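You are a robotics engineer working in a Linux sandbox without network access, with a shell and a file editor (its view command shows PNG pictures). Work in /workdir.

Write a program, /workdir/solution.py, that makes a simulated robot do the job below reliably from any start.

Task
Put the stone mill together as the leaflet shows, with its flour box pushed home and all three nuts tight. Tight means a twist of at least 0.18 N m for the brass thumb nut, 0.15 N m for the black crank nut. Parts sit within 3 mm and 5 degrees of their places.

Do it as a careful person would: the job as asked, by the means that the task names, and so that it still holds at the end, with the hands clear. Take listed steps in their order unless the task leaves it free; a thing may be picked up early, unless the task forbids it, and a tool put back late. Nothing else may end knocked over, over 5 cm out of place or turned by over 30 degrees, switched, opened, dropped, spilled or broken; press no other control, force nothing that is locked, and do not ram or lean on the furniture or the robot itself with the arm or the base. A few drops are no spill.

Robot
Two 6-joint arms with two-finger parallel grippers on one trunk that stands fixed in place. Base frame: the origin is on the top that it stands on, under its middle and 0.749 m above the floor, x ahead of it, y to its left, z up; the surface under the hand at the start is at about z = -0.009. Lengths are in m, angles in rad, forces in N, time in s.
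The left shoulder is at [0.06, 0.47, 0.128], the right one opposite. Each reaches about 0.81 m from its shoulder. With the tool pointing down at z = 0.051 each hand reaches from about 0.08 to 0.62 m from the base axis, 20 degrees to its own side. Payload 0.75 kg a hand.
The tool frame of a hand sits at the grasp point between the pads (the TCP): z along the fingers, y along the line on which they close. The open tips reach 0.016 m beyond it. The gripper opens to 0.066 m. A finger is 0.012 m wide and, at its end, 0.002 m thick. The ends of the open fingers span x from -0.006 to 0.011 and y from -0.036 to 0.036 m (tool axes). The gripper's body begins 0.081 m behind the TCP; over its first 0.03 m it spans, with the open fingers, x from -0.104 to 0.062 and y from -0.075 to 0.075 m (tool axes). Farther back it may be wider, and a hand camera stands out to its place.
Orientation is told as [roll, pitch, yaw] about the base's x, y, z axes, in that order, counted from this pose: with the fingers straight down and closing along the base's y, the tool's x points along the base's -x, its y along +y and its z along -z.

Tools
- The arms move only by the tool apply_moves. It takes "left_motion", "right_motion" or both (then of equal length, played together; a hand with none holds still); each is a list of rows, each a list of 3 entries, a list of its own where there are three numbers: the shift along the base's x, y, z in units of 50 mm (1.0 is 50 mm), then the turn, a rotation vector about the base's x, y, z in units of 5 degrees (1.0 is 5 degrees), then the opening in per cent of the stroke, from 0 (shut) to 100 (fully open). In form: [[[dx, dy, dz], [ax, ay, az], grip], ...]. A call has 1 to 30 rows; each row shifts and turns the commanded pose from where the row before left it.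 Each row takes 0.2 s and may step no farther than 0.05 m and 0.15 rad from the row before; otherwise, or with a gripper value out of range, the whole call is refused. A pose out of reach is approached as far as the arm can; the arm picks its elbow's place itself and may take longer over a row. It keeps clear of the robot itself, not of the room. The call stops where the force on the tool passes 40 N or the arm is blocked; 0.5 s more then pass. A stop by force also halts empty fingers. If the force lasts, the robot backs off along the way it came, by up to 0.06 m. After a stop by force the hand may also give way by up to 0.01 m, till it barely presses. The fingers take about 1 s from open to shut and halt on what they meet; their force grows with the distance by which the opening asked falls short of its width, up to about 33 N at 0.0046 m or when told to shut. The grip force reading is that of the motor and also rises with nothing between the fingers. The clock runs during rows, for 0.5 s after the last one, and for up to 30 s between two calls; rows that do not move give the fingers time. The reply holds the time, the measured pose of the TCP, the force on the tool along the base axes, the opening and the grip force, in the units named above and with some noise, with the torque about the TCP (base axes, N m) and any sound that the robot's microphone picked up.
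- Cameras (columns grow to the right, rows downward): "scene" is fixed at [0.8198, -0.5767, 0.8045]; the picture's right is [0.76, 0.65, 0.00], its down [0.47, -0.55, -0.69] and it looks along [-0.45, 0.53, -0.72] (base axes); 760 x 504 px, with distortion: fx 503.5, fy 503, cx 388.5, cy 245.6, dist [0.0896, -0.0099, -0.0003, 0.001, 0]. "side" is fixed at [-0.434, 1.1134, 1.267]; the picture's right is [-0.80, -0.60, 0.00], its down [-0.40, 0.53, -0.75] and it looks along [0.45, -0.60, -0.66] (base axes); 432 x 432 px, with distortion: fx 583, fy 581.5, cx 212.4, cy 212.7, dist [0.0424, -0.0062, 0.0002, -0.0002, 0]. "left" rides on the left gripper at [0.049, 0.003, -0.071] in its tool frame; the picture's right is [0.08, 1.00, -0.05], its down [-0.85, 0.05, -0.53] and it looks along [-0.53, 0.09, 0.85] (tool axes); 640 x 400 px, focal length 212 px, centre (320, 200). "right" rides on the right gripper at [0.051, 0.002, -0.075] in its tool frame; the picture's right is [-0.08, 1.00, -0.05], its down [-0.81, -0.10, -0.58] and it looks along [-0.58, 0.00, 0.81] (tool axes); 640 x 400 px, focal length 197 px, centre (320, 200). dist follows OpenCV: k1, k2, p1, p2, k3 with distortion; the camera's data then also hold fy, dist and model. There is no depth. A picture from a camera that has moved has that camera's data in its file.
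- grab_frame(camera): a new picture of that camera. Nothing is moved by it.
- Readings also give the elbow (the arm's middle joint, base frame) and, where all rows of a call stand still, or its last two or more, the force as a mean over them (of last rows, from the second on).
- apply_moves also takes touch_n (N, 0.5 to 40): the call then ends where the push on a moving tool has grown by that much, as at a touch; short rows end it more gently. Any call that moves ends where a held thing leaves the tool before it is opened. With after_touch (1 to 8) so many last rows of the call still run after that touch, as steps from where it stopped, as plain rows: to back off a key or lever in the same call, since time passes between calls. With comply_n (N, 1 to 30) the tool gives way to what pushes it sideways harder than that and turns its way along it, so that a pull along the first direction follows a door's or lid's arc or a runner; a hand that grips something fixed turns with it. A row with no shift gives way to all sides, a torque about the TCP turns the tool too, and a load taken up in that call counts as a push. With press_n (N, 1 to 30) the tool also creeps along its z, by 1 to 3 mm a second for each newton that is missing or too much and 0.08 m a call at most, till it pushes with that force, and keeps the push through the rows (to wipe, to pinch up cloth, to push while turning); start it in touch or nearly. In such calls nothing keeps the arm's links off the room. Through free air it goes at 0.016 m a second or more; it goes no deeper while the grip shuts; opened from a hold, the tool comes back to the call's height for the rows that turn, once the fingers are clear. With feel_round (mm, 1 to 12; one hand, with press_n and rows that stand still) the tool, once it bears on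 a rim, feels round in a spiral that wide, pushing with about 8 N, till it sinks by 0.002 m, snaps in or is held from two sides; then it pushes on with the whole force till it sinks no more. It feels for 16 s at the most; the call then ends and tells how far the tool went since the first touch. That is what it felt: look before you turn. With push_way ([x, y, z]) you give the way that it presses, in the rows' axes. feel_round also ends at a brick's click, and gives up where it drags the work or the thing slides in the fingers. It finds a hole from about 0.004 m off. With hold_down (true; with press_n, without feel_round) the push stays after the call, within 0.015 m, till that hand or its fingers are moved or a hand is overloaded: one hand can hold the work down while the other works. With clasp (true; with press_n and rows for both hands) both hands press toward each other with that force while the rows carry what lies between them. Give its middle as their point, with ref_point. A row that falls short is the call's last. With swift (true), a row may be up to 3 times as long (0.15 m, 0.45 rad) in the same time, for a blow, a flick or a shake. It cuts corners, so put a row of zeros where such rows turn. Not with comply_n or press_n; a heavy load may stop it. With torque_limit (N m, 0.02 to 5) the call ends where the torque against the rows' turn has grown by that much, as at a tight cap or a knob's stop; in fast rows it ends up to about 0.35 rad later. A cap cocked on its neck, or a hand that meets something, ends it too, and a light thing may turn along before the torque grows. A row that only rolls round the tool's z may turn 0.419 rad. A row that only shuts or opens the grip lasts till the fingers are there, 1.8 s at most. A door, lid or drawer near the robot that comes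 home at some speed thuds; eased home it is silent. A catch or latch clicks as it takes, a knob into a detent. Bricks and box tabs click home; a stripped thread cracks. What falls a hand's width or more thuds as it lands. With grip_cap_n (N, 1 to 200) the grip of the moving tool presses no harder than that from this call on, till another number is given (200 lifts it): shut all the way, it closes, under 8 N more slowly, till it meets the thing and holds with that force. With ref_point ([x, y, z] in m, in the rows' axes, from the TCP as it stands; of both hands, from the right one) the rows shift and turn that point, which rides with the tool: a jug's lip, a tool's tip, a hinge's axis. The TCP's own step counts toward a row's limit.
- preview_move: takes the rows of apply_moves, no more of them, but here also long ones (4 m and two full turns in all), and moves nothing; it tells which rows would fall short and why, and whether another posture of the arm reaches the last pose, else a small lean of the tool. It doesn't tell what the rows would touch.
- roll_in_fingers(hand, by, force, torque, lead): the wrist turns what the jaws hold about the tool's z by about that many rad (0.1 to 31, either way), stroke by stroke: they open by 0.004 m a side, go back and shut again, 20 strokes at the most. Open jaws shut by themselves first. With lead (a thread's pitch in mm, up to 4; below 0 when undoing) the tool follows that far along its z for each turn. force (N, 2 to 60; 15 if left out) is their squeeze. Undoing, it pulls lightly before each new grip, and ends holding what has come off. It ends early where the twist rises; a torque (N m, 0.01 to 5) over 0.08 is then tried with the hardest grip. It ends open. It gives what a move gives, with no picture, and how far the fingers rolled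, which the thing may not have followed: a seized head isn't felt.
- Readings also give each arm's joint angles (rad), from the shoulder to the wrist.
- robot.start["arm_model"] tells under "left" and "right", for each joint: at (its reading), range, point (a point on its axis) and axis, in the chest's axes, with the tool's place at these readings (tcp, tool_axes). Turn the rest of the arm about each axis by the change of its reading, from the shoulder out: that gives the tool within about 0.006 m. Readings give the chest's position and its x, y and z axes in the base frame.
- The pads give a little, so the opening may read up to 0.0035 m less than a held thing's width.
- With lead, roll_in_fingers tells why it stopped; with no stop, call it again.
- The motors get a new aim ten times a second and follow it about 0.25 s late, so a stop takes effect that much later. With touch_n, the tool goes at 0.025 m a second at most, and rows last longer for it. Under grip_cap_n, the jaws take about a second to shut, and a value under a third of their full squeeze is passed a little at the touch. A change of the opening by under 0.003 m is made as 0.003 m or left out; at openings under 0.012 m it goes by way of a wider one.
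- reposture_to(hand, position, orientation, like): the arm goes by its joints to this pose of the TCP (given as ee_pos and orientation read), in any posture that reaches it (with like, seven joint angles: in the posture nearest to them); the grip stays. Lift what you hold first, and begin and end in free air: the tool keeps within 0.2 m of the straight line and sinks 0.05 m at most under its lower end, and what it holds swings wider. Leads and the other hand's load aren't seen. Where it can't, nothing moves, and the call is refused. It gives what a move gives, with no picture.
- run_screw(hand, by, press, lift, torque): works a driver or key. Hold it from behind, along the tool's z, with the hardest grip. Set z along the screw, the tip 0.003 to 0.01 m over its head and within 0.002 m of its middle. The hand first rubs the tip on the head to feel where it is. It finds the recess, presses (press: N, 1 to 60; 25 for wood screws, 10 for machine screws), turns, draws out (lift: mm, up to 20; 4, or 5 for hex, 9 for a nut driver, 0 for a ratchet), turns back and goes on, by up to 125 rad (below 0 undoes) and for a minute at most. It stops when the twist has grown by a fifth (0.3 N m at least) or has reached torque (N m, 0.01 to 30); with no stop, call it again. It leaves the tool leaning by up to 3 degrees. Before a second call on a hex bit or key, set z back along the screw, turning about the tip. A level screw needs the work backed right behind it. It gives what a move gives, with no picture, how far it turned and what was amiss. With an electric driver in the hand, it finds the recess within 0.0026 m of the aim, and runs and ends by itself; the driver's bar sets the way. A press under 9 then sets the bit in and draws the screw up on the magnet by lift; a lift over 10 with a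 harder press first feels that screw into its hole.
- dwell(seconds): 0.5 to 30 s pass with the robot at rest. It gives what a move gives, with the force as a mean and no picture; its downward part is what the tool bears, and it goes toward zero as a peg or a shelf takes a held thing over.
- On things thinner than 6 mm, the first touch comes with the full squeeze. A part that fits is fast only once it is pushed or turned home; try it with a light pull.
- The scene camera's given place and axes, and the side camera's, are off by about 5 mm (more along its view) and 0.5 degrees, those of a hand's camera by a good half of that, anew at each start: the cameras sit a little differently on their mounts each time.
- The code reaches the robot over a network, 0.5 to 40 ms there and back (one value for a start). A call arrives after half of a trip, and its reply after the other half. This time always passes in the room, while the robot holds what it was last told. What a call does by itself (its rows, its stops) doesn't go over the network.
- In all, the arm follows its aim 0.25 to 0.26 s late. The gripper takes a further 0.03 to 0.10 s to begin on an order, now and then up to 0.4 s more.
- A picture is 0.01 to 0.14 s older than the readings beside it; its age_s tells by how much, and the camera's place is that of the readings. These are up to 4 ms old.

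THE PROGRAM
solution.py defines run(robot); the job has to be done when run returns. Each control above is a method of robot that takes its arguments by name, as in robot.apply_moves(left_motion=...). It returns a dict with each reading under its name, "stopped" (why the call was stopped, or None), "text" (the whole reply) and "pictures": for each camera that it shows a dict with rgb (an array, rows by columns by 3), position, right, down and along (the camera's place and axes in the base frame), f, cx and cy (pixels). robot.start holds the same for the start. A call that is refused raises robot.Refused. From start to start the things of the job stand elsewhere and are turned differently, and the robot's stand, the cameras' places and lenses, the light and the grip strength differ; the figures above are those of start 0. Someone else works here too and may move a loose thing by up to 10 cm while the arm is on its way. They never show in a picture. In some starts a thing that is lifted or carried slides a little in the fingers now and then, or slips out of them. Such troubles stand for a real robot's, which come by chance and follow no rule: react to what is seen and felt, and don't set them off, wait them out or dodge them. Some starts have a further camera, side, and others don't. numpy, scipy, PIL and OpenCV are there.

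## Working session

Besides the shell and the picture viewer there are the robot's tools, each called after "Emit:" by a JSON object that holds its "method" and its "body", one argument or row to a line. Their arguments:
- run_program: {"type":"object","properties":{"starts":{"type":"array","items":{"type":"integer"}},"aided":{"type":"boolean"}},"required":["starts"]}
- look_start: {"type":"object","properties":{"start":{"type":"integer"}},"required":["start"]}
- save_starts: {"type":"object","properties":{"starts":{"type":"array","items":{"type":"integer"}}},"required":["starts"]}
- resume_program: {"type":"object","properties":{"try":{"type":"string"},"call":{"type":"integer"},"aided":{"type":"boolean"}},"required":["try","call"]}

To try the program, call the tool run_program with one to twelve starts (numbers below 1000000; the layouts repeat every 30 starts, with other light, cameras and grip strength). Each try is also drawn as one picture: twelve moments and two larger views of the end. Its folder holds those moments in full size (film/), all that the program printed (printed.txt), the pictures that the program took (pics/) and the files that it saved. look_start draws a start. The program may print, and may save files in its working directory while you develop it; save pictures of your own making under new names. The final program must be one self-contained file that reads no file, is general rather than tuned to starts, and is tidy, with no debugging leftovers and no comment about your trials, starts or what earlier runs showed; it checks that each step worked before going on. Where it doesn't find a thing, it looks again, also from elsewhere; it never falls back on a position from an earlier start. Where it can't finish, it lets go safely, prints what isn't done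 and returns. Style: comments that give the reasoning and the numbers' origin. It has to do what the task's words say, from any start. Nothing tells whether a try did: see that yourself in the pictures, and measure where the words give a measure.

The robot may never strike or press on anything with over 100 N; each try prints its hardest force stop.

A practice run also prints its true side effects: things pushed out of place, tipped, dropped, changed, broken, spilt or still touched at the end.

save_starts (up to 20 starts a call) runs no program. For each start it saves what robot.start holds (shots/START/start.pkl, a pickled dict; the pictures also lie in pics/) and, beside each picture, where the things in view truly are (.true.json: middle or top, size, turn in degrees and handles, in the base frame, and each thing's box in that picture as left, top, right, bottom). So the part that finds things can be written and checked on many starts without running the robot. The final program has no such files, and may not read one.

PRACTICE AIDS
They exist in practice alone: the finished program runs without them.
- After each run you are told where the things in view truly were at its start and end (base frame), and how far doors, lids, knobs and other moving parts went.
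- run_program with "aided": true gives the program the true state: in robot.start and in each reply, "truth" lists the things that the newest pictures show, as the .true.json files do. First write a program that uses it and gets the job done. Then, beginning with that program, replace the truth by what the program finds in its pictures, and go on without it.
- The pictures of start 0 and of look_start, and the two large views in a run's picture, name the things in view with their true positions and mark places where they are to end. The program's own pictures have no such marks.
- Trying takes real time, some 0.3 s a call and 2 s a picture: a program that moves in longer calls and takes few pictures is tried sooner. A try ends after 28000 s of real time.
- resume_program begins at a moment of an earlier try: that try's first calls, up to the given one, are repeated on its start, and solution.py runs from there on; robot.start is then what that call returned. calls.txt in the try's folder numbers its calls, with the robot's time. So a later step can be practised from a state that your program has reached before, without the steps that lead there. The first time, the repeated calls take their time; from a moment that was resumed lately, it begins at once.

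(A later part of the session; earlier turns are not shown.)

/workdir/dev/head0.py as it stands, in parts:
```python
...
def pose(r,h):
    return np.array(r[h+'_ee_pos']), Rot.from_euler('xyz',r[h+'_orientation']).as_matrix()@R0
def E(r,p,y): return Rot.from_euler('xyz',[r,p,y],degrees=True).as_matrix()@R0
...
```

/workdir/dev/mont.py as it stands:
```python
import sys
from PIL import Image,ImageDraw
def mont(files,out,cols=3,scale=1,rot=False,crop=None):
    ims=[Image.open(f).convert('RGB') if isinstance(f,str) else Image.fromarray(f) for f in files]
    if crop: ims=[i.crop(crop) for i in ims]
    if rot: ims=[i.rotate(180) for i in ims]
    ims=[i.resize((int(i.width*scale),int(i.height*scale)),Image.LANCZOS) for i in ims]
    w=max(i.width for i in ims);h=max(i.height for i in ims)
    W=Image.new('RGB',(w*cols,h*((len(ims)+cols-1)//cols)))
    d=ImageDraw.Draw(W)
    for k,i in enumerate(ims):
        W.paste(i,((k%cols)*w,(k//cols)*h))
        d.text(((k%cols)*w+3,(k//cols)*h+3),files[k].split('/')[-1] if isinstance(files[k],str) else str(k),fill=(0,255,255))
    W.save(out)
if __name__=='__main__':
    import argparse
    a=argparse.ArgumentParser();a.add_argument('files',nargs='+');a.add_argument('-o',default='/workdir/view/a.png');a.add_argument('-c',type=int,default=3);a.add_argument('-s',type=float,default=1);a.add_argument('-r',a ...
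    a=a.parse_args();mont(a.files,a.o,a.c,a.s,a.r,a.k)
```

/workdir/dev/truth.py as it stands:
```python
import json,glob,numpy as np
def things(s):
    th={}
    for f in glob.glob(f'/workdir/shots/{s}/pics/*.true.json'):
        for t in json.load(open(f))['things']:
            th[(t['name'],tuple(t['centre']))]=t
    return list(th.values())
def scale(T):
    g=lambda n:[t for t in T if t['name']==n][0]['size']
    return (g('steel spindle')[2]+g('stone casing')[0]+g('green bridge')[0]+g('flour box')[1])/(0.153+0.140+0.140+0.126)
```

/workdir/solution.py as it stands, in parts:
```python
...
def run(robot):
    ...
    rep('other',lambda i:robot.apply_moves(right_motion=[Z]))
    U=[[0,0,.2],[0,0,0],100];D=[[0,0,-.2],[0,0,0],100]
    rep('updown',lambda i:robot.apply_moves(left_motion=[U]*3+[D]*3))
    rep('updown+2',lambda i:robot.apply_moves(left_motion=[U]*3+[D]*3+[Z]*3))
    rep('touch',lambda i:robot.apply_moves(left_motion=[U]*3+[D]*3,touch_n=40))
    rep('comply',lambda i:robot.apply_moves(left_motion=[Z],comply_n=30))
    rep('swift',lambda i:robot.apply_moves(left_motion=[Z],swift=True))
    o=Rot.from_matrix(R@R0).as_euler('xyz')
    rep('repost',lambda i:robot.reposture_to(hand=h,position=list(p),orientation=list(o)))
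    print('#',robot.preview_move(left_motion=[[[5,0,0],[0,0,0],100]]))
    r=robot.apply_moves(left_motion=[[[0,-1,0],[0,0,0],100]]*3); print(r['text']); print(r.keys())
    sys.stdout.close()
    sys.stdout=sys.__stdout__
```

```bash
cd /workdir; mkdir -p src; cat > src/a_geometry.py <<'E'
import itertools

import cv2
import numpy as np
from scipy import ndimage
from scipy.optimize import least_squares, linear_sum_assignment
from scipy.spatial.transform import Rotation

MM = 0.001
DEG = np.pi / 180
UP = np.array([0.0, 0.0, 1.0])


# ======================================================================================
# Poses (4 x 4 matrices) and solids
# ======================================================================================

def shift(x=0.0, y=0.0, z=0.0):
    pose = np.eye(4)
    pose[:3, 3] = x, y, z
    return pose


def turn(axis, angle):
    """Rotation about the x (0), y (1) or z (2) axis."""
    i, j = (axis + 1) % 3, (axis + 2) % 3
    pose = np.eye(4)
    pose[i, i] = pose[j, j] = np.cos(angle)
    pose[j, i], pose[i, j] = np.sin(angle), -np.sin(angle)
    return pose


def make_pose(axes, origin):
    pose = shift(*origin)
    pose[:3, :3] = axes
    return pose


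def inverse(pose):
    return make_pose(pose[:3, :3].T, -pose[:3, :3].T @ pose[:3, 3])


def apply(pose, points):
    return np.asarray(points) @ pose[:3, :3].T + pose[:3, 3]


def nudged(pose, step):
    """The pose shifted by step[:3] and turned about its own origin by step[3:] (base axes)."""
    axes = cv2.Rodrigues(np.array(step[3:], float))[0] @ pose[:3, :3]
    return make_pose(axes, pose[:3, 3] + step[:3])


def step_between(start, end):
    """The step for which nudged(start, step) is end."""
    rotation = Rotation.from_matrix(end[:3, :3] @ start[:3, :3].T).as_rotvec()
    return np.r_[end[:3, 3] - start[:3, 3], rotation]


def heading(pose):
    return np.arctan2(pose[1, 0] - pose[0, 1], pose[0, 0] + pose[1, 1])


def lean(pose):
    return np.arccos(np.clip(pose[2, 2], -1, 1))


def wrap(angle, period=2 * np.pi):
    return (angle + period / 2) % period - period / 2


def norm(vectors):
    return np.linalg.norm(vectors, axis=-1)


def unit(vectors):
    return vectors / np.maximum(norm(vectors), 1e-12)[..., None]


def outline(circles, sides):
    """Corners of the convex outline round circles (x, y, r), listed anticlockwise."""
    circles = np.array(circles, float)
    if len(circles) == 1:
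        arcs = [np.arange(sides) * 2 * np.pi / sides]
    else:
        gap = np.roll(circles, -1, 0) - circles
        leave = np.arctan2(gap[:, 1], gap[:, 0]) - np.arccos(-gap[:, 2] / norm(gap[:, :2]))
        spans = (leave - np.roll(leave, 1)) % (2 * np.pi)
        arcs = [np.linspace(end - span, end, 2 + int(span * sides / 7) if r else 1)
                for end, span, r in zip(leave, spans, circles[:, 2])]
    return np.vstack([[x, y] + r * np.c_[np.cos(a), np.sin(a)]
                      for (x, y, r), a in zip(circles, arcs)])


def disc(radius, x=0.0, y=0.0):
    return [(x, y, radius)]


def oblong(x0, x1, y0, y1, r=0.0):
    return [(x1 - r, y0 + r, r), (x1 - r, y1 - r, r), (x0 + r, y1 - r, r), (x0 + r, y0 + r, r)]


def square(half, r=0.0):
    return oblong(-half, half, -half, half, r)


class Prism:
    """A convex piece between an outline at z0 and the same (or a top) outline at z1."""

    def __init__(self, circles, z0, z1, top=None, sides=24, frame=np.eye(4)):
        low, high = outline(circles, sides), outline(top or circles, sides)
        n = len(low)
        self.corners = apply(frame, np.r_[np.c_[low, [z0] * n], np.c_[high, [z1] * n]])
        low, high = self.corners[:n], self.corners[n:]
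        walls = unit(np.cross(np.roll(low, -1, 0) - low, high - low))
        self.normals = np.vstack([walls, -frame[:3, 2], frame[:3, 2]])
        self.offsets = np.sum(self.normals * np.vstack([low, low[0], high[0]]), 1)
        self.middle = self.corners.mean(0)
        self.radius = norm(self.corners - self.middle).max()
        i, j = np.arange(n), (np.arange(n) + 1) % n
        # One row an edge: its two corners, then its two faces.
        self.edges = np.vstack([np.c_[i, j, i, [n] * n], np.c_[i + n, j + n, i, [n + 1] * n],
                                np.c_[j, j + n, i, j]])

    def distance(self, points):
        return (points @ self.normals.T - self.offsets).max(-1)

    def crossing(self, eye, rays):
        """Where the rays enter and leave the piece, as shares of their length."""
        slope = rays @ self.normals.T
        share = (self.offsets - self.normals @ eye) / np.where(slope == 0, 1e-12, slope)
        return (np.where(slope < 0, share, 0).max(1).clip(0, None),
                np.where(slope >= 0, share, 1).min(1).clip(None, 1))


class Shape:
    """Convex pieces less convex holes, in mm, with points along all edges that can show."""

    def __init__(self, pieces, holes=(), spacing=1.0):
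        self.pieces, self.holes = list(pieces), list(holes)
        self.corners = np.vstack([piece.corners for piece in self.pieces])
        self.low, self.high = self.corners.min(0), self.corners.max(0)
        self.middle = (self.low + self.high) / 2
        self.radius = norm(self.corners - self.middle).max()
        rows = []
        for prism in self.pieces + self.holes:
            a, b = prism.corners[prism.edges[:, 0]], prism.corners[prism.edges[:, 1]]
            count = np.ceil(norm(b - a) / spacing).astype(int).clip(1, None)
            k = np.repeat(np.arange(len(a)), count)
            share = np.concatenate([(np.arange(c) + 0.5) / c for c in count])[:, None]
            rows.append(np.hstack([a[k] + share * (b - a)[k], (b - a)[k] / count[k, None],
                                   prism.normals[prism.edges[k, 2]],
                                   prism.normals[prism.edges[k, 3]]]))
        rows = np.vstack(rows)
        rows = rows[np.abs(self.distance(rows[:, :3])) < 0.05]
        # A small ring round an edge lies half inside the solid where the surface is smooth;
        # such an edge shows only as an outline. Clearly more or less than half is a crease.
        across = np.cross(unit(rows[:, 3:6]), rows[:, 6:9])
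        inside = sum(self.distance(rows[:, :3] + 0.3 * (np.cos(a) * across
                                                        + np.sin(a) * rows[:, 6:9])) < 0
                     for a in (np.arange(12) + 0.5) * np.pi / 6)
        keep = (inside > 0) & (inside < 12)
        self.points, self.tangents, self.face_a, self.face_b = np.hsplit(rows[keep], 4)
        self.crease = np.abs(inside[keep] - 6) >= 2

    def distance(self, points):
        distance = np.min([piece.distance(points) for piece in self.pieces], 0)
        for hole in self.holes:
            distance = np.maximum(distance, -hole.distance(points))
        return distance

    def hides(self, eye, points):
        """Which points have more than 0.7 mm of this solid between them and the eye."""
        rays = points - eye
        hidden = np.zeros(len(points), bool)
        for piece in self.pieces:
            near = np.flatnonzero(~hidden & (norm(np.cross(unit(rays), piece.middle - eye))
                                             < piece.radius))
            enter, leave = piece.crossing(eye, rays[near])
            near, enter, leave = (values[leave > enter] for values in (near, enter, leave))
            if len(near):
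                solid = leave - enter
                for hole in self.holes:
                    start, end = hole.crossing(eye, rays[near])
                    solid -= (np.minimum(end, leave) - np.maximum(start, enter)).clip(0, None)
                hidden[near] = solid * norm(rays[near]) > 0.7
        return hidden


class Body:
    """A shape at a pose; scale is the thing's size over the shape's."""

    def __init__(self, name, shape, pose, scale=1.0):
        self.name, self.shape, self.pose, self.scale = name, shape, pose, scale

    def at(self, pose):
        return Body(self.name, self.shape, pose, self.scale)

    def to_world(self, points):
        return apply(self.pose, np.asarray(points) * self.scale * MM)

    def to_shape(self, points):
        return (points - self.pose[:3, 3]) @ self.pose[:3, :3] / (self.scale * MM)

    @property
    def middle(self):
        return self.to_world(self.shape.middle)

    @property
    def radius(self):
        return self.shape.radius * self.scale * MM

    def distance(self, points):
        return self.shape.distance(self.to_shape(points)) * self.scale * MM

    def hides(self, eye, points):
        return self.shape.hides(self.to_shape(eye), self.to_shape(points))
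E
cat > src/c_vision.py <<'E'


# ======================================================================================
# Pictures, and fitting a solid's edges to them
# ======================================================================================

class View:
    """A picture with its camera; blockers are solids known to stand in the way."""

    def __init__(self, picture, pose=None, blockers=()):
        self.rgb = picture["rgb"].astype(np.float32)
        self.smooth = cv2.GaussianBlur(self.rgb, (0, 0), 0.6)
        axes = np.c_[picture["right"], picture["down"], picture["along"]]
        told = make_pose(Rotation.from_matrix(axes).as_matrix(), picture["position"])
        self.pose = told if pose is None else pose
        self.focal = np.array([picture["f"], picture.get("fy", picture["f"])])
        self.centre = np.array([picture["cx"], picture["cy"]]) - 0.5  # to array indices
        self.lens = picture.get("dist", (0, 0))[:2]
        self.size = np.array(self.rgb.shape[1::-1])
        self.blockers = list(blockers)

    @property
    def eye(self):
        return self.pose[:3, 3]

    def project(self, points):
        local = (points - self.eye) @ self.pose[:3, :3]
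        flat = local[..., :2] / np.maximum(local[..., 2:], 1e-4)
        r2 = np.sum(flat ** 2, -1, keepdims=True).clip(0, 2)
        return flat * (1 + self.lens[0] * r2 + self.lens[1] * r2 ** 2) * self.focal + self.centre

    def rays(self, pixels):
        flat = bent = (pixels - self.centre) / self.focal
        for _ in range(4):
            r2 = np.sum(flat ** 2, -1, keepdims=True)
            flat = bent / (1 + self.lens[0] * r2 + self.lens[1] * r2 ** 2)
        return unit(np.concatenate([flat, np.ones_like(flat[..., :1])], -1)) @ self.pose[:3, :3].T

    def sample(self, pixels, image=None):
        pixels = np.asarray(pixels, np.float32)
        image = self.smooth if image is None else image
        grid = pixels.reshape(len(pixels), -1, 2)
        values = cv2.remap(image, grid, None, cv2.INTER_LINEAR, borderMode=cv2.BORDER_REPLICATE)
        return values.reshape(pixels.shape[:-1] + image.shape[2:])

    def shows(self, points, others=()):
        pixels = self.project(points)
        shown = np.all((pixels > 3) & (pixels < self.size - 4), 1)
        for body in self.blockers + list(others):
            aside = norm(np.cross(unit(points - self.eye), body.middle - self.eye))
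            near = shown & (aside < body.radius)
            if near.any():
                shown[near] = ~body.hides(self.eye, points[near])
        return shown

    def edges(self, body, others=(), gap=2.0):
        """Points and directions (base frame) of the body's visible edges, some pixels apart."""
        shape = body.shape
        sight = body.to_shape(self.eye) - shape.points
        rim = np.sum(shape.face_a * sight, 1) * np.sum(shape.face_b * sight, 1) < 0
        points = body.to_world(shape.points[shape.crease | rim])
        along = shape.tangents[shape.crease | rim] @ body.pose[:3, :3].T * body.scale * MM
        length = norm(self.project(points + along) - self.project(points)).clip(0, gap)
        keep = np.diff(np.floor(np.cumsum(length) / gap), prepend=0) > 0
        keep[keep] = self.shows(points[keep], [body, *others])
        return points[keep], unit(along[keep])

    def contrast(self, points, along, reach):
        """The change of colour across edges, every half pixel out to reach on both sides."""
        pixels = self.project(points)
        lengthwise = unit(self.project(points + 1e-4 * along) - pixels)
        across = lengthwise[:, ::-1] * [1, -1]
        offsets = np.arange(-2 * reach - 2, 2 * reach + 3) / 2
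        line = pixels[:, None] + offsets[:, None] * across[:, None]
        colour = sum(self.sample(line + k * lengthwise[:, None]) for k in (-1, 0, 1)) / 3
        change = norm(colour[:, 2:] - colour[:, :-2])
        return offsets[1:-1], across, change, colour[:, 1:-1].mean(2)


def edge_strength(change, brightness):
    """0 to 1; a step of about 5 % of the local brightness a pixel counts half."""
    return change ** 2 / (change ** 2 + (3 + 0.06 * brightness) ** 2)


def match_edges(view, points, along, spread):
    """For each edge point: pixels to the likeliest edge in the picture, its weight, and how
    that distance changes as the point moves."""
    offsets, across, change, brightness = view.contrast(points, along, int(2.5 * spread) + 1)
    before, here, after = change[:, :-2], change[:, 1:-1], change[:, 2:]
    # Sharpened pictures ring beside a strong edge; such side peaks aren't edges.
    strongest = ndimage.maximum_filter1d(change, 9, axis=1)[:, 1:-1]
    peak = (here >= before) & (here > after) & (here > 0.45 * strongest)
    place = offsets[1:-1] + 0.25 * (before - after) / np.minimum(before + after - 2 * here, -1e-6)
    weight = peak * edge_strength(here, brightness[:, 1:-1]) * np.exp(-0.5 * (place / spread) ** 2)
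    best = np.arange(len(points)), weight.argmax(1)
    pixels = view.project(points)
    slope = np.stack([np.sum((view.project(points + 1e-5 * axis) - pixels) * across, 1) / 1e-5
                      for axis in np.eye(3)], 1)
    return np.where(weight[best] > 0, place[best], 0), weight[best], slope


class Fit:
    """A fitted pose, the share of the edges that the pictures bear out, and the pictures'
    information (inverse covariance) on a step of that pose."""

    def __init__(self, pose, support=0.0, count=0, information=np.zeros((6, 6))):
        self.pose, self.support, self.count, self.information = pose, support, count, information


def fit_pose(views, bodies, leeway, others=(), spreads=(3, 2, 1.3, 0.8), prior=None):
    """Move bodies (as one, about the first one's origin) till their edges lie on the pictures'.
    leeway is the standard deviation of each of the six freedoms about the prior pose."""
    start = pose = bodies[0].pose
    prior = start if prior is None else prior
    stiffness = np.diag(1 / np.maximum(leeway, 1e-6) ** 2)
    for k, spread in enumerate(spreads):
        if k in (0, len(spreads) - 2):  # what is visible changes little on the way
            moved = [body.at(pose @ inverse(start) @ body.pose) for body in bodies]
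            seen = []
            for view in views:
                found = [view.edges(body, [*others, *(b for b in moved if b is not body)])
                         for body in moved]
                points, along = (np.vstack(part) for part in zip(*found))
                if len(points):
                    seen.append((view, apply(inverse(pose), points), along @ pose[:3, :3]))
            if sum(len(points) for _, points, _ in seen) < 6:
                return Fit(start)
        for _ in range(3):
            rows = []
            for view, points, along in seen:
                arm = points @ pose[:3, :3].T
                miss, weight, slope = match_edges(view, arm + pose[:3, 3],
                                                  along @ pose[:3, :3].T, spread)
                rows.append(np.c_[miss, weight, slope, np.cross(arm, slope)])
            rows = np.vstack(rows)
            # Neighbouring points err together, so each counts as being good to 1.5 px only.
            weighted = rows[:, 2:] * rows[:, 1:2] / max(spread, 1.5) ** 2
            information = weighted.T @ rows[:, 2:]
            pull = weighted.T @ rows[:, 0] + stiffness @ step_between(pose, prior)
            pose = nudged(pose, np.linalg.solve(information + stiffness, pull))
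    return Fit(pose, rows[:, 1].mean(), len(rows), information)
E
cat > dev/lib.py <<'E'
import glob,sys,pickle,time
sys.path.insert(0,'/workdir/dev')
for _f in sorted(glob.glob('/workdir/src/*.py')): exec(compile(open(_f).read(),_f,'exec'))
from mont import mont
import truth
np.set_printoptions(precision=2,suppress=True,linewidth=220)
def overlay(view,bodies,others=(),k=3,crop=None,rot=True,pad=12,size=None):
    P=[view.project(view.edges(b,[*others,*[o for o in bodies if o is not b]])[0]) for b in bodies]
    if crop=='auto':
        A=np.vstack(P)
        if len(A)==0: A=np.array([[0,0],view.size])
        c=(A.min(0)+A.max(0))/2;h=min((A.max(0)-A.min(0)).max()/2+pad,199)
        c=np.clip(c,h,view.size-h);crop=(int(c[0]-h),int(c[1]-h),int(c[0]-h)+int(2*h),int(c[1]-h)+int(2*h))
    if crop is None: crop=(0,0,*view.size)
    im=view.rgb[crop[1]:crop[3],crop[0]:crop[2]]
    if size: k=size/max(im.shape[:2])
    im=cv2.resize(im,None,fx=k,fy=k,interpolation=cv2.INTER_CUBIC).clip(0,255)
    im=(255*(im/255)**0.8).astype(np.uint8)
    for i,p in enumerate(P):
        for u in (p-crop[:2]+0.5)*k-0.5: cv2.circle(im,(int(round(u[0]*8)),int(round(u[1]*8))),6,[(0,255,0),(255,0,255),(0,255,255),(255,255,0)][i%4],-1,cv2.LINE_AA,3)
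    return np.ascontiguousarray(im[::-1,::-1]) if rot and view.size[0]==640 else im
E
cat > dev/fitbase.py <<'E'
from lib import *
D=dict(tx=50,ty=72,tr=5,H=66,tt=14,px=55,py=90,pr=8,pt=8,sy=56,sr=4,sh=180,hr=10.3,dy=20,dr=2.5,dh=8,oy=42.5,wx=48,wy=70,wb=48,hd=8)
def base(d):
    globals().update(d)
    P=[Prism(oblong(-tx,tx,-ty,ty,tr),H-tt,H,sides=12),Prism(oblong(-px,px,-py,py,pr),0,pt,sides=16),Prism(oblong(-wx,wb,-wy,wy),pt,H-tt)]
    for s in(-1,1): P+=[Prism(disc(sr,0,s*sy),H,sh,sides=16),Prism(disc(dr,0,s*dy),H,H+dh,sides=12)]
    return Shape(P,[Prism(disc(hr),H-hd,H+.01),Prism(oblong(-wx-.01,42,-oy,oy),pt,H-tt)],1.5)
if __name__=='__main__':
    t=time.time();S=base(D);print(time.time()-t,len(S.points))
    L=pickle.load(open('runs/006_start4/log.pkl','rb'))
    v=View(L[0][1]);b=Body('base',S,shift(0.36,0.11,-0.001),1.021*1.031)
    best=max((fit_pose([v],[b.at(shift(x,y,-0.001))],[.02,.02,.001,0,0,.2],spreads=(8,5,3,2,1)) for x in(.32,.34,.36) for y in(.08,.1,.12)),key=lambda f:f.support)
    print(best.pose[:3,3]*1000,heading(best.pose),best.support);b=b.at(best.pose)
    ims=[overlay(v,[b],crop='auto',size=600)]
    for i in (23,25,38,30,44):
        v=View(L[i][1]);t=time.time()
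        f=fit_pose([v],[b],[.02]*3+[.1]*3,spreads=(12,8,5,3,2,1));print(i,f.support,step_between(b.pose,f.pose)*1000,time.time()-t)
        ims.append(overlay(v,[b.at(f.pose)],crop='auto',size=600))
    mont(ims,'view/a.png',3)
E
python3 dev/fitbase.py
```

```text
0.06110692024230957 6052
[331.94 114.9   -1.36] 0.049139521190868396 0.4921311550467975
23 0.3806123540682413 [  27.05   -2.05   20.74   -6.58 -226.59  -92.26] 0.10534048080444336
25 0.41047582316784775 [  15.63    8.18    3.6     9.35 -103.22 -109.63] 0.12067914009094238
38 0.6425838580030955 [  4.35 -15.86  15.39 -20.71 -60.7  -31.74] 0.0890660285949707
30 0.27325321771715666 [  4.08   8.15  13.25  16.98 -16.71 -88.62] 0.09243035316467285
44 0.5554245138660299 [  1.64  -9.12  13.89 -46.53 -59.42 -30.67] 0.1168515682220459
```

View /workdir/view/a.png

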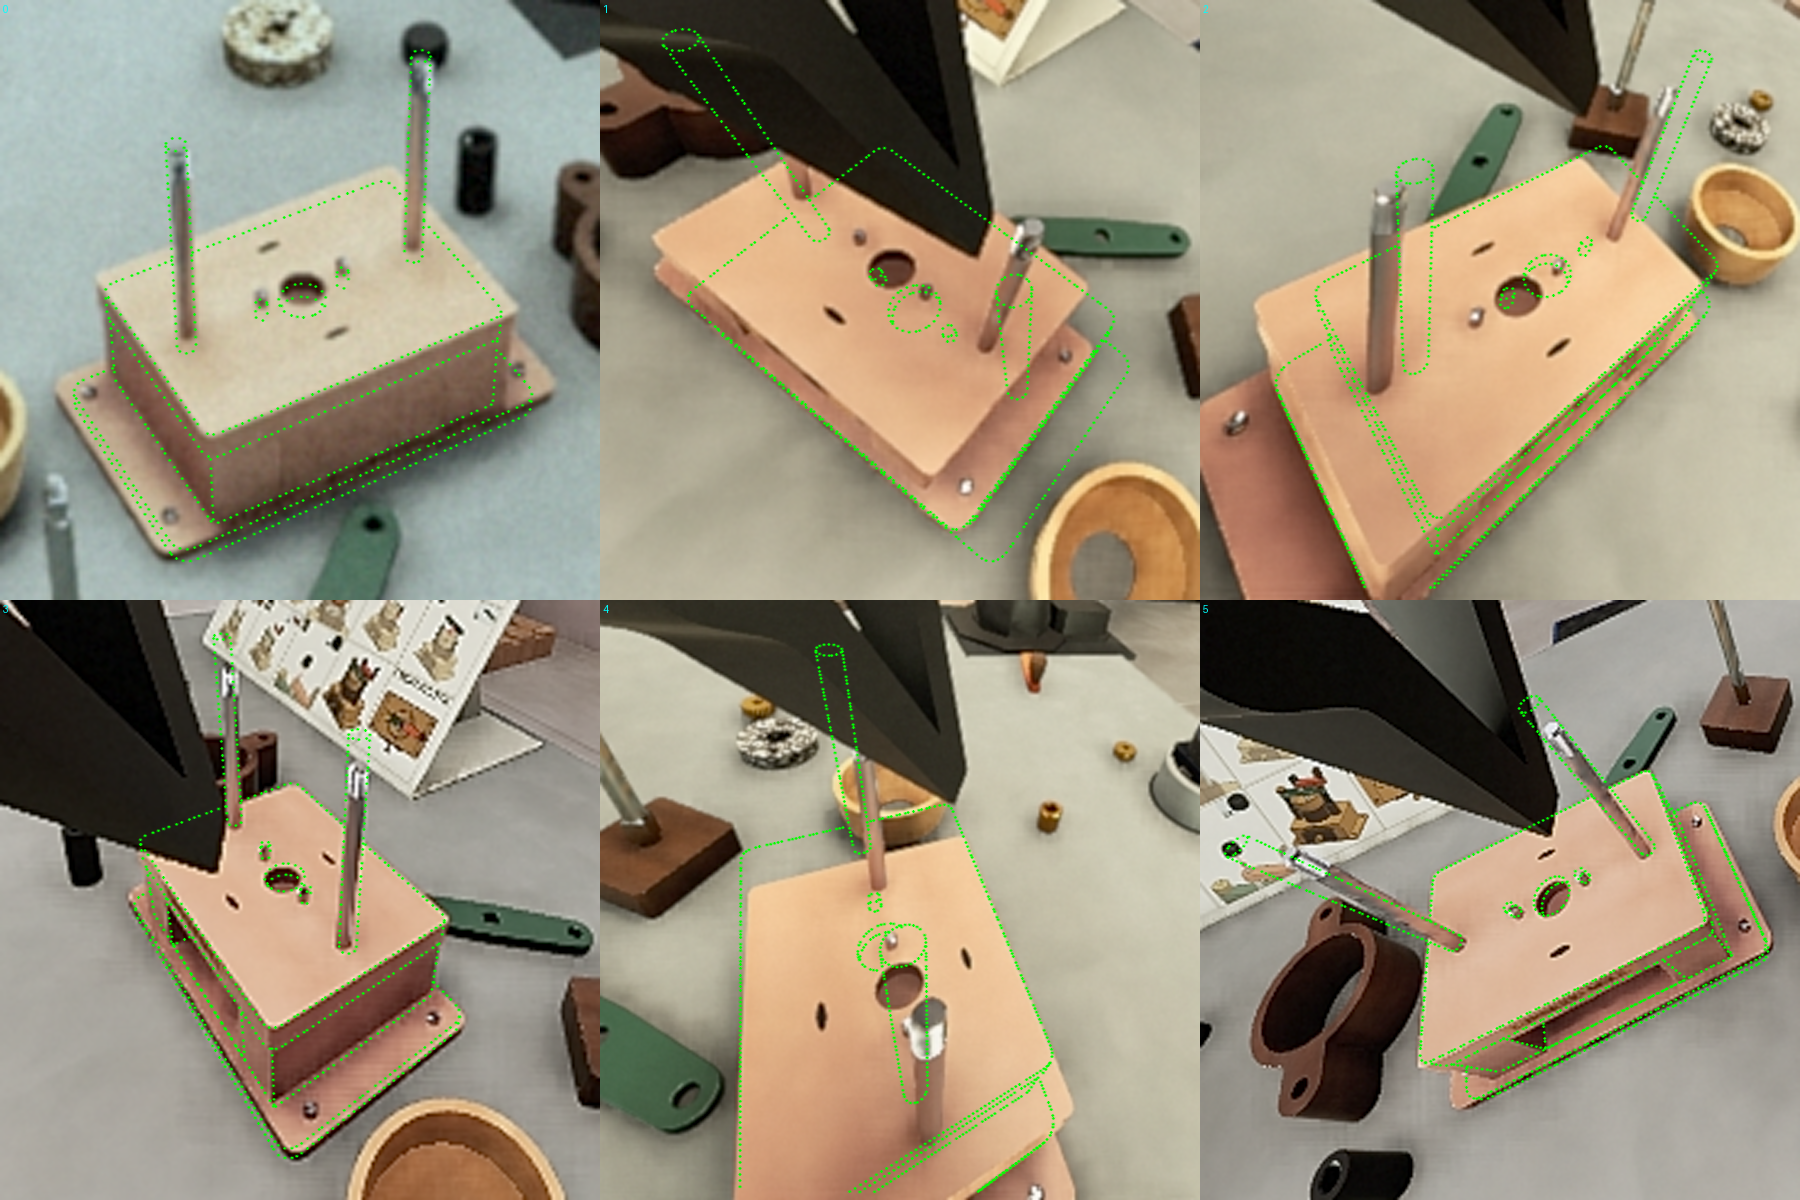

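```bash
cd /workdir; python3 - <<'E'
s=open('src/c_vision.py').read()
s=s.replace('''    def contrast(self''','''    @functools.cached_property
    def edge_maps(self):
        """How clear an edge of each of 12 directions lies within 2 px of each pixel."""
        gx, gy = (cv2.Sobel(self.smooth, cv2.CV_32F, i, 1 - i, scale=1 / 8) for i in (1, 0))
        xx, xy, yy = (gx * gx).sum(2), (gx * gy).sum(2), (gy * gy).sum(2)
        strength = edge_strength(np.sqrt(xx + yy), self.smooth.mean(2))
        twice = np.arctan2(2 * xy, xx - yy)
        maps = (strength * np.cos(twice - np.float32(k * np.pi / 6)).clip(0, 1) ** 4
                for k in range(12))
        return [cv2.blur(cv2.dilate(m, np.ones((3, 3))), (3, 3)) for m in maps]

    def shift_scores(self, points, along, reach):
        """The mean edge map under the points, for every shift of the picture up to reach."""
        pixels = self.project(points)
        du, dv = (self.project(points + 1e-4 * along) - pixels).T
        bins = np.round(np.arctan2(du, -dv) * 12 / np.pi).astype(int) % 12
        scores = np.zeros((2 * reach + 1,) * 2, np.float32)
        for (u, v), k in zip(np.round(pixels).astype(int) - reach, bins):
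            patch = self.edge_maps[k][max(v, 0):v + 2 * reach + 1, max(u, 0):u + 2 * reach + 1]
            scores[max(-v, 0):, max(-u, 0):][:patch.shape[0], :patch.shape[1]] += patch
        return scores / max(len(points), 1)

    def contrast(self''')
open('src/c_vision.py','w').write(s)
s=open('src/a_geometry.py').read().replace('import itertools','import functools\nimport itertools')
open('src/a_geometry.py','w').write(s)
E
cat >> dev/lib.py <<'E'
from scipy.spatial import cKDTree
R0=np.diag([-1.,1,-1])
def rpose(r,h): return make_pose(Rotation.from_euler('xyz',r[h+'_orientation']).as_matrix()@R0,r[h+'_ee_pos'])
def coarse(v,b,reach=40,rolls=(-4,-2,0,2,4),zooms=(0.94,0.97,1,1.03,1.06)):
    best=(-1,b.pose)
    ax=unit(b.middle-v.eye)
    for r in rolls:
        for z in zooms:
            P=shift(*v.eye)@nudged(np.eye(4),np.r_[(z-1)*(b.middle-v.eye),ax*r*DEG])@shift(*-v.eye)@b.pose
            for re in (reach,8):
                pts,al=v.edges(b.at(P),gap=5)
                if len(pts)<8: s=-1;break
                S=v.shift_scores(pts,al,re);j,i=np.unravel_index(S.argmax(),S.shape);s=S.max()
                c=pts.mean(0);a=unit(c-v.eye);a2=v.rays(v.project(c)+[i-re,j-re])
                P=shift(*v.eye)@nudged(np.eye(4),np.r_[0,0,0,np.cross(a,a2)])@shift(*-v.eye)@P
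            if s>best[0]: best=(s,P)
    return best
def fitdims(fn,D,free,obs,spreads=(3,2,1.5,1,1),sig=3.0,verbose=True):
    """obs: list of dict(views,pose,prior,leeway,scale); fn(D)->Shape"""
    D=dict(D)
    for sp in spreads:
        S=fn(D);pert=[]
        feat=lambda P,T:np.c_[P,3*unit(T)]
        for k in free:
            S2=fn({**D,k:D[k]+0.02});pert.append((S2,cKDTree(feat(S2.points,S2.tangents))))
        fn(D)
        n=len(free);H=np.eye(n)/sig**2;g=np.zeros(n);sup=[];keep=[]
        for o in obs:
            b=Body('x',S,o['pose'],o.get('scale',1))
            f=fit_pose(o['views'],[b],o['leeway'],spreads=(sp,),prior=o['prior'],others=o.get('others',()));o['pose']=f.pose;b=b.at(f.pose);sup.append(f.support);o['fit']=f
            J=[];W=[];Rr=[]
            for v in o['views']:
                P,A=v.edges(b,o.get('others',()))
                if len(P)<3: continue
                m,w,sl=match_edges(v,P,A,sp);Pl=b.to_shape(P);Al=A@b.pose[:3,:3]
                cols=[]
                for S2,T in pert:
                    i=T.query(feat(Pl,Al))[1];d=S2.points[i]-Pl;t2=unit(S2.tangents[i]);d-=t2*np.sum(d*t2,1)[:,None]
                    d[norm(d)>0.06]=0
                    cols.append(np.sum(sl*(d@b.pose[:3,:3].T*b.scale*MM),1)/0.02)
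                J.append(np.c_[np.array(cols).T,sl,np.cross(P-b.pose[:3,3],sl)]);W.append(w);Rr.append(m)
            if not J: continue
            J=np.vstack(J);W=np.concatenate(W)/2.25;Rr=np.concatenate(Rr)
            A=(J.T*W)@J;bb=(J.T*W)@Rr;K=np.diag(1/np.maximum(o['leeway'],1e-6)**2)
            A[n:,n:]+=K;bb[n:]+=K@step_between(o['pose'],o['prior'])
            X=np.linalg.solve(A[n:,n:],np.c_[A[n:,:n],bb[n:]]);H+=A[:n,:n]-A[:n,n:]@X[:,:n];g+=bb[:n]-A[:n,n:]@X[:,n];keep.append((o,X))
        dx=np.linalg.solve(H,g)
        for o,X in keep:o['pose']=nudged(o['pose'],X[:,n]-X[:,:n]@dx)
        for k,x in zip(free,dx):D[k]=float(D[k]+x)
    if verbose:
        print('support',np.round(np.mean(sup),3),np.round(np.min(sup),3))
        print(', '.join(f'{k}={D[k]:.2f}({s:.2f})' for k,s in zip(free,np.sqrt(np.diag(np.linalg.inv(H))))))
    return D
E
cat > dev/fitfing.py <<'E'
from lib import *
D=dict(a0=-2,a1=5,t0=2,b0=-16,b1=20,t1=12,zk=-35,zt=16,w=33,w1=33)
def fing(d):
    globals().update(d)
    P=[]
    for s in(-1,1):
        yy=lambda a,b:sorted((s*a,s*b))
        P.append(Prism(oblong(b0,b1,*yy(w1,w1+t1)),zk,zt,top=oblong(a0,a1,*yy(w,w+t0))))
    S=Shape(P,[],0.5);k=S.points[:,2]>-20
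    for a in('points','tangents','face_a','face_b','crease'):setattr(S,a,getattr(S,a)[k])
    S.crease[:]=False
    return S
obs=[];S=fing(D)
for s in list(range(30)):
    d=pickle.load(open(f'shots/{s}/start.pkl','rb'))
    for h in('left','right'):
        v=View(d['pictures'][h]);v.pose=inverse(rpose(d,h))@v.pose
        b=Body('f',S,np.eye(4));P,A=v.edges(b);Sx=v.shift_scores(P,A,25);j,i=np.unravel_index(cv2.blur(Sx,(5,5)).argmax(),Sx.shape);del v.edge_maps
        c=np.array([0,0,0.005]);a2=v.rays(v.project(c)+[i-25,j-25]);t=v.eye+a2*norm(c-v.eye)-c
        obs.append(dict(views=[v],pose=shift(*t),prior=np.eye(4),leeway=[.003]*3+[.005]*3))
D=fitdims(fing,D,['a0','a1','t0','b0','b1','t1','w1'],obs,spreads=(8,6,5,4,3,3,2,2,1.5,1,1))
X=np.array([step_between(np.eye(4),o['pose']) for o in obs])*1000;print(X.mean(0),X.std(0))
C=np.array([np.r_[o['views'][0].eye*1000,o['views'][0].pose[:3,2]] for o in obs]);print(C.mean(0),C.min(0),C.max(0))
mont([overlay(o['views'][0],[Body('f',fing(D),o['pose'])],k=3,crop=(170,110,470,300)) for o in obs[:6]],'view/a.png',2)
E
python3 dev/fitfing.py
```

```text
support 0.969 0.901
a0=-2.23(0.38), a1=7.61(0.38), t0=1.53(0.21), b0=-19.91(0.81), b1=17.75(0.49), t1=19.69(0.86), w1=37.74(0.37)
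[ 0.    0.83  0.25  0.05 -0.    0.3 ] [2.41 1.81 3.04 1.79 1.58 3.5 ]
[ 50.13   1.15 -72.08  -0.58  -0.01   0.82] [ 44.09  -8.71 -75.1   -0.64  -0.09   0.77] [ 56.57  10.52 -68.75  -0.5    0.09   0.86]
```

View /workdir/view/a.png

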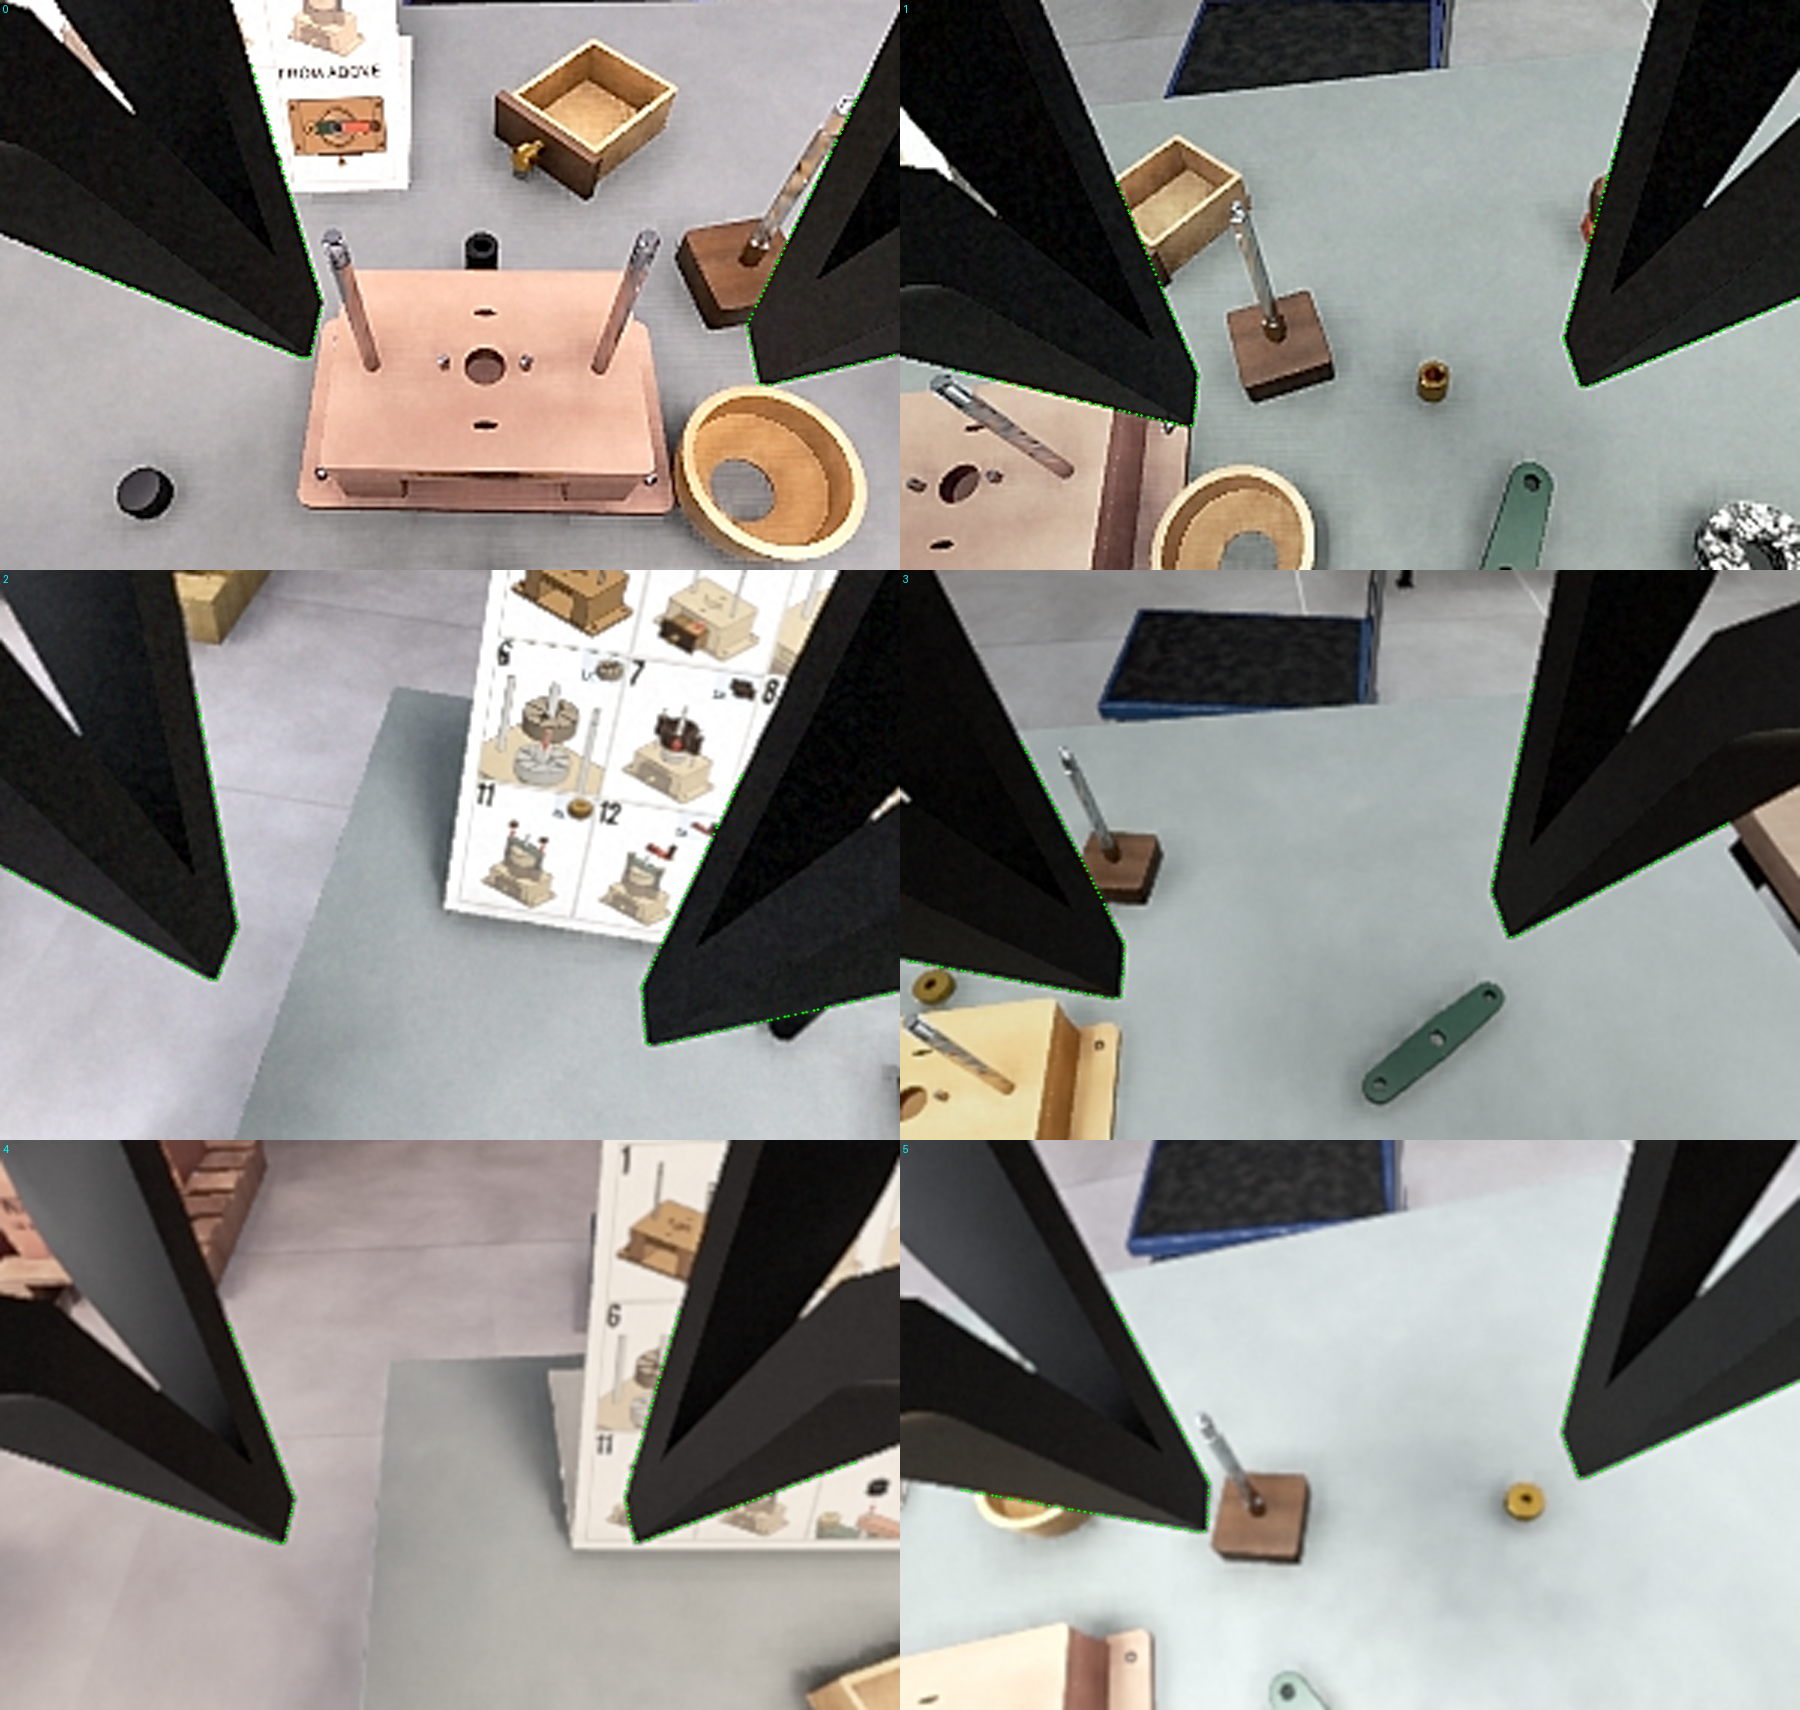

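```bash
cd /workdir; cat >> dev/lib.py <<'E'
def fingers0(w=66,m=1.5):
    P=[]
    for s in(-1,1):
        yy=lambda a,b:sorted((s*a,s*b))
        P.append(Prism(oblong(-30-m,24+m,*yy(w/2+7.4-m,w/2+37+m)),-64,16+m,top=oblong(-2.2-m,7.6+m,*yy(w/2-m,w/2+1.5+m))))
    return Shape(P,[],50)
E
cat > dev/fitbase2.py <<'E'
from lib import *
from fitbase import base,D
D.update(sh=172,H=68,px=56,py=93,ty=74,tx=51,wx=48,wy=72)
obs=[];S=base(D);F=fingers0(66,5)
for s in(0,4,7):
    L=pickle.load(open(f'runs/006_start{s}/log.pkl','rb'));T=truth.things(s);sc=truth.scale(T)*1.031;z=T[0]['foot_top_z'][0]
    v=View(L[0][1]);b=Body('base',S,shift(0.36,0.06,z),sc)
    P=coarse(v,b,60,rolls=(-6,-3,0,3,6),zooms=(1,))[1]
    d=P[:3,3]-v.eye;P=shift(*(v.eye+d*(z-v.eye[2])/d[2]))
    f=max((fit_pose([v],[b.at(P@turn(2,a))],[.02,.02,.001,0,0,.2],spreads=(4,3,2,1)) for a in(-.1,0,.1)),key=lambda f:f.support);b=b.at(f.pose);print(s,f.pose[:3,3]*1000,heading(f.pose),f.support)
    for i,(h,pic,r,_) in enumerate(L[:50]):
        if i==0: continue
        v=View(pic,blockers=[Body('f',F,rpose(r,h))])
        sc_,P=coarse(v,b,45);v.__dict__.pop('edge_maps',None)
        f=fit_pose([v],[b.at(P)],[.02]*3+[.1]*3,spreads=(5,3,2,1))
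        v.rgb=pic['rgb']
        if f.support>0.5 and f.count>150: obs.append(dict(views=[v],pose=f.pose,prior=f.pose,leeway=[.02]*3+[.1]*3,scale=sc,s=s,i=i,h=h,r=r,mill=b.pose))
    print(len(obs))
D=fitdims(base,D,[k for k in D if k not in('sy',)],obs,spreads=(3,2,2,1.5,1,1,.8,.8))
print([(o['s'],o['i'],round(float(o['fit'].support),2)) for o in obs if o['fit'].support<0.62])
mont([overlay(o['views'][0],[Body('f',base(D),o['pose'],o['scale'])],crop='auto',size=600) for o in obs[3::19][:6]],'view/a.png',3)
for o in obs:o['cam']=o.pop('views')[0].pose;f=o.pop('fit');o['info']=f.information;o['sup']=f.support
pickle.dump((D,obs),open('dev/obs6.pkl','wb'))
E
time python3 dev/fitbase2.py
```

```text
0 [374.88  54.71  -8.31] 0.05095274787778998 0.6100858874163311
49
4 [331.55 115.29   0.02] 0.0561859818215477 0.5168445702601627
95
7 [335.52  26.67  -8.53] 0.04841314820037631 0.5861044406750409
144
support 0.706 0.457
tx=53.75(0.04), ty=75.27(0.05), tr=4.58(0.15), H=58.96(0.18), tt=15.18(0.13), px=57.42(0.06), py=98.83(0.09), pr=9.09(0.19), pt=0.96(0.15), sr=3.81(0.01), sh=162.21(0.27), hr=9.38(0.04), dy=20.26(0.06), dr=1.72(0.04), dh=5.40(0.19), oy=40.98(0.14), wx=50.09(0.08), wy=72.94(0.08), wb=52.07(0.16), hd=1.57(0.17)
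[(0, 40, 0.62), (4, 1, 0.57), (4, 2, 0.59), (4, 4, 0.46), (4, 8, 0.58), (4, 9, 0.57), (4, 11, 0.61), (4, 12, 0.6), (4, 13, 0.61), (4, 15, 0.59), (4, 18, 0.58), (4, 20, 0.62), (4, 22, 0.61), (4, 29, 0.61), (4, 30, 0.61), (4, 33, 0.58), (7, 5, 0.61), (7, 29, 0.55)]
real	1m16.077s
user	1m14.535s
sys	0m1.676s
```

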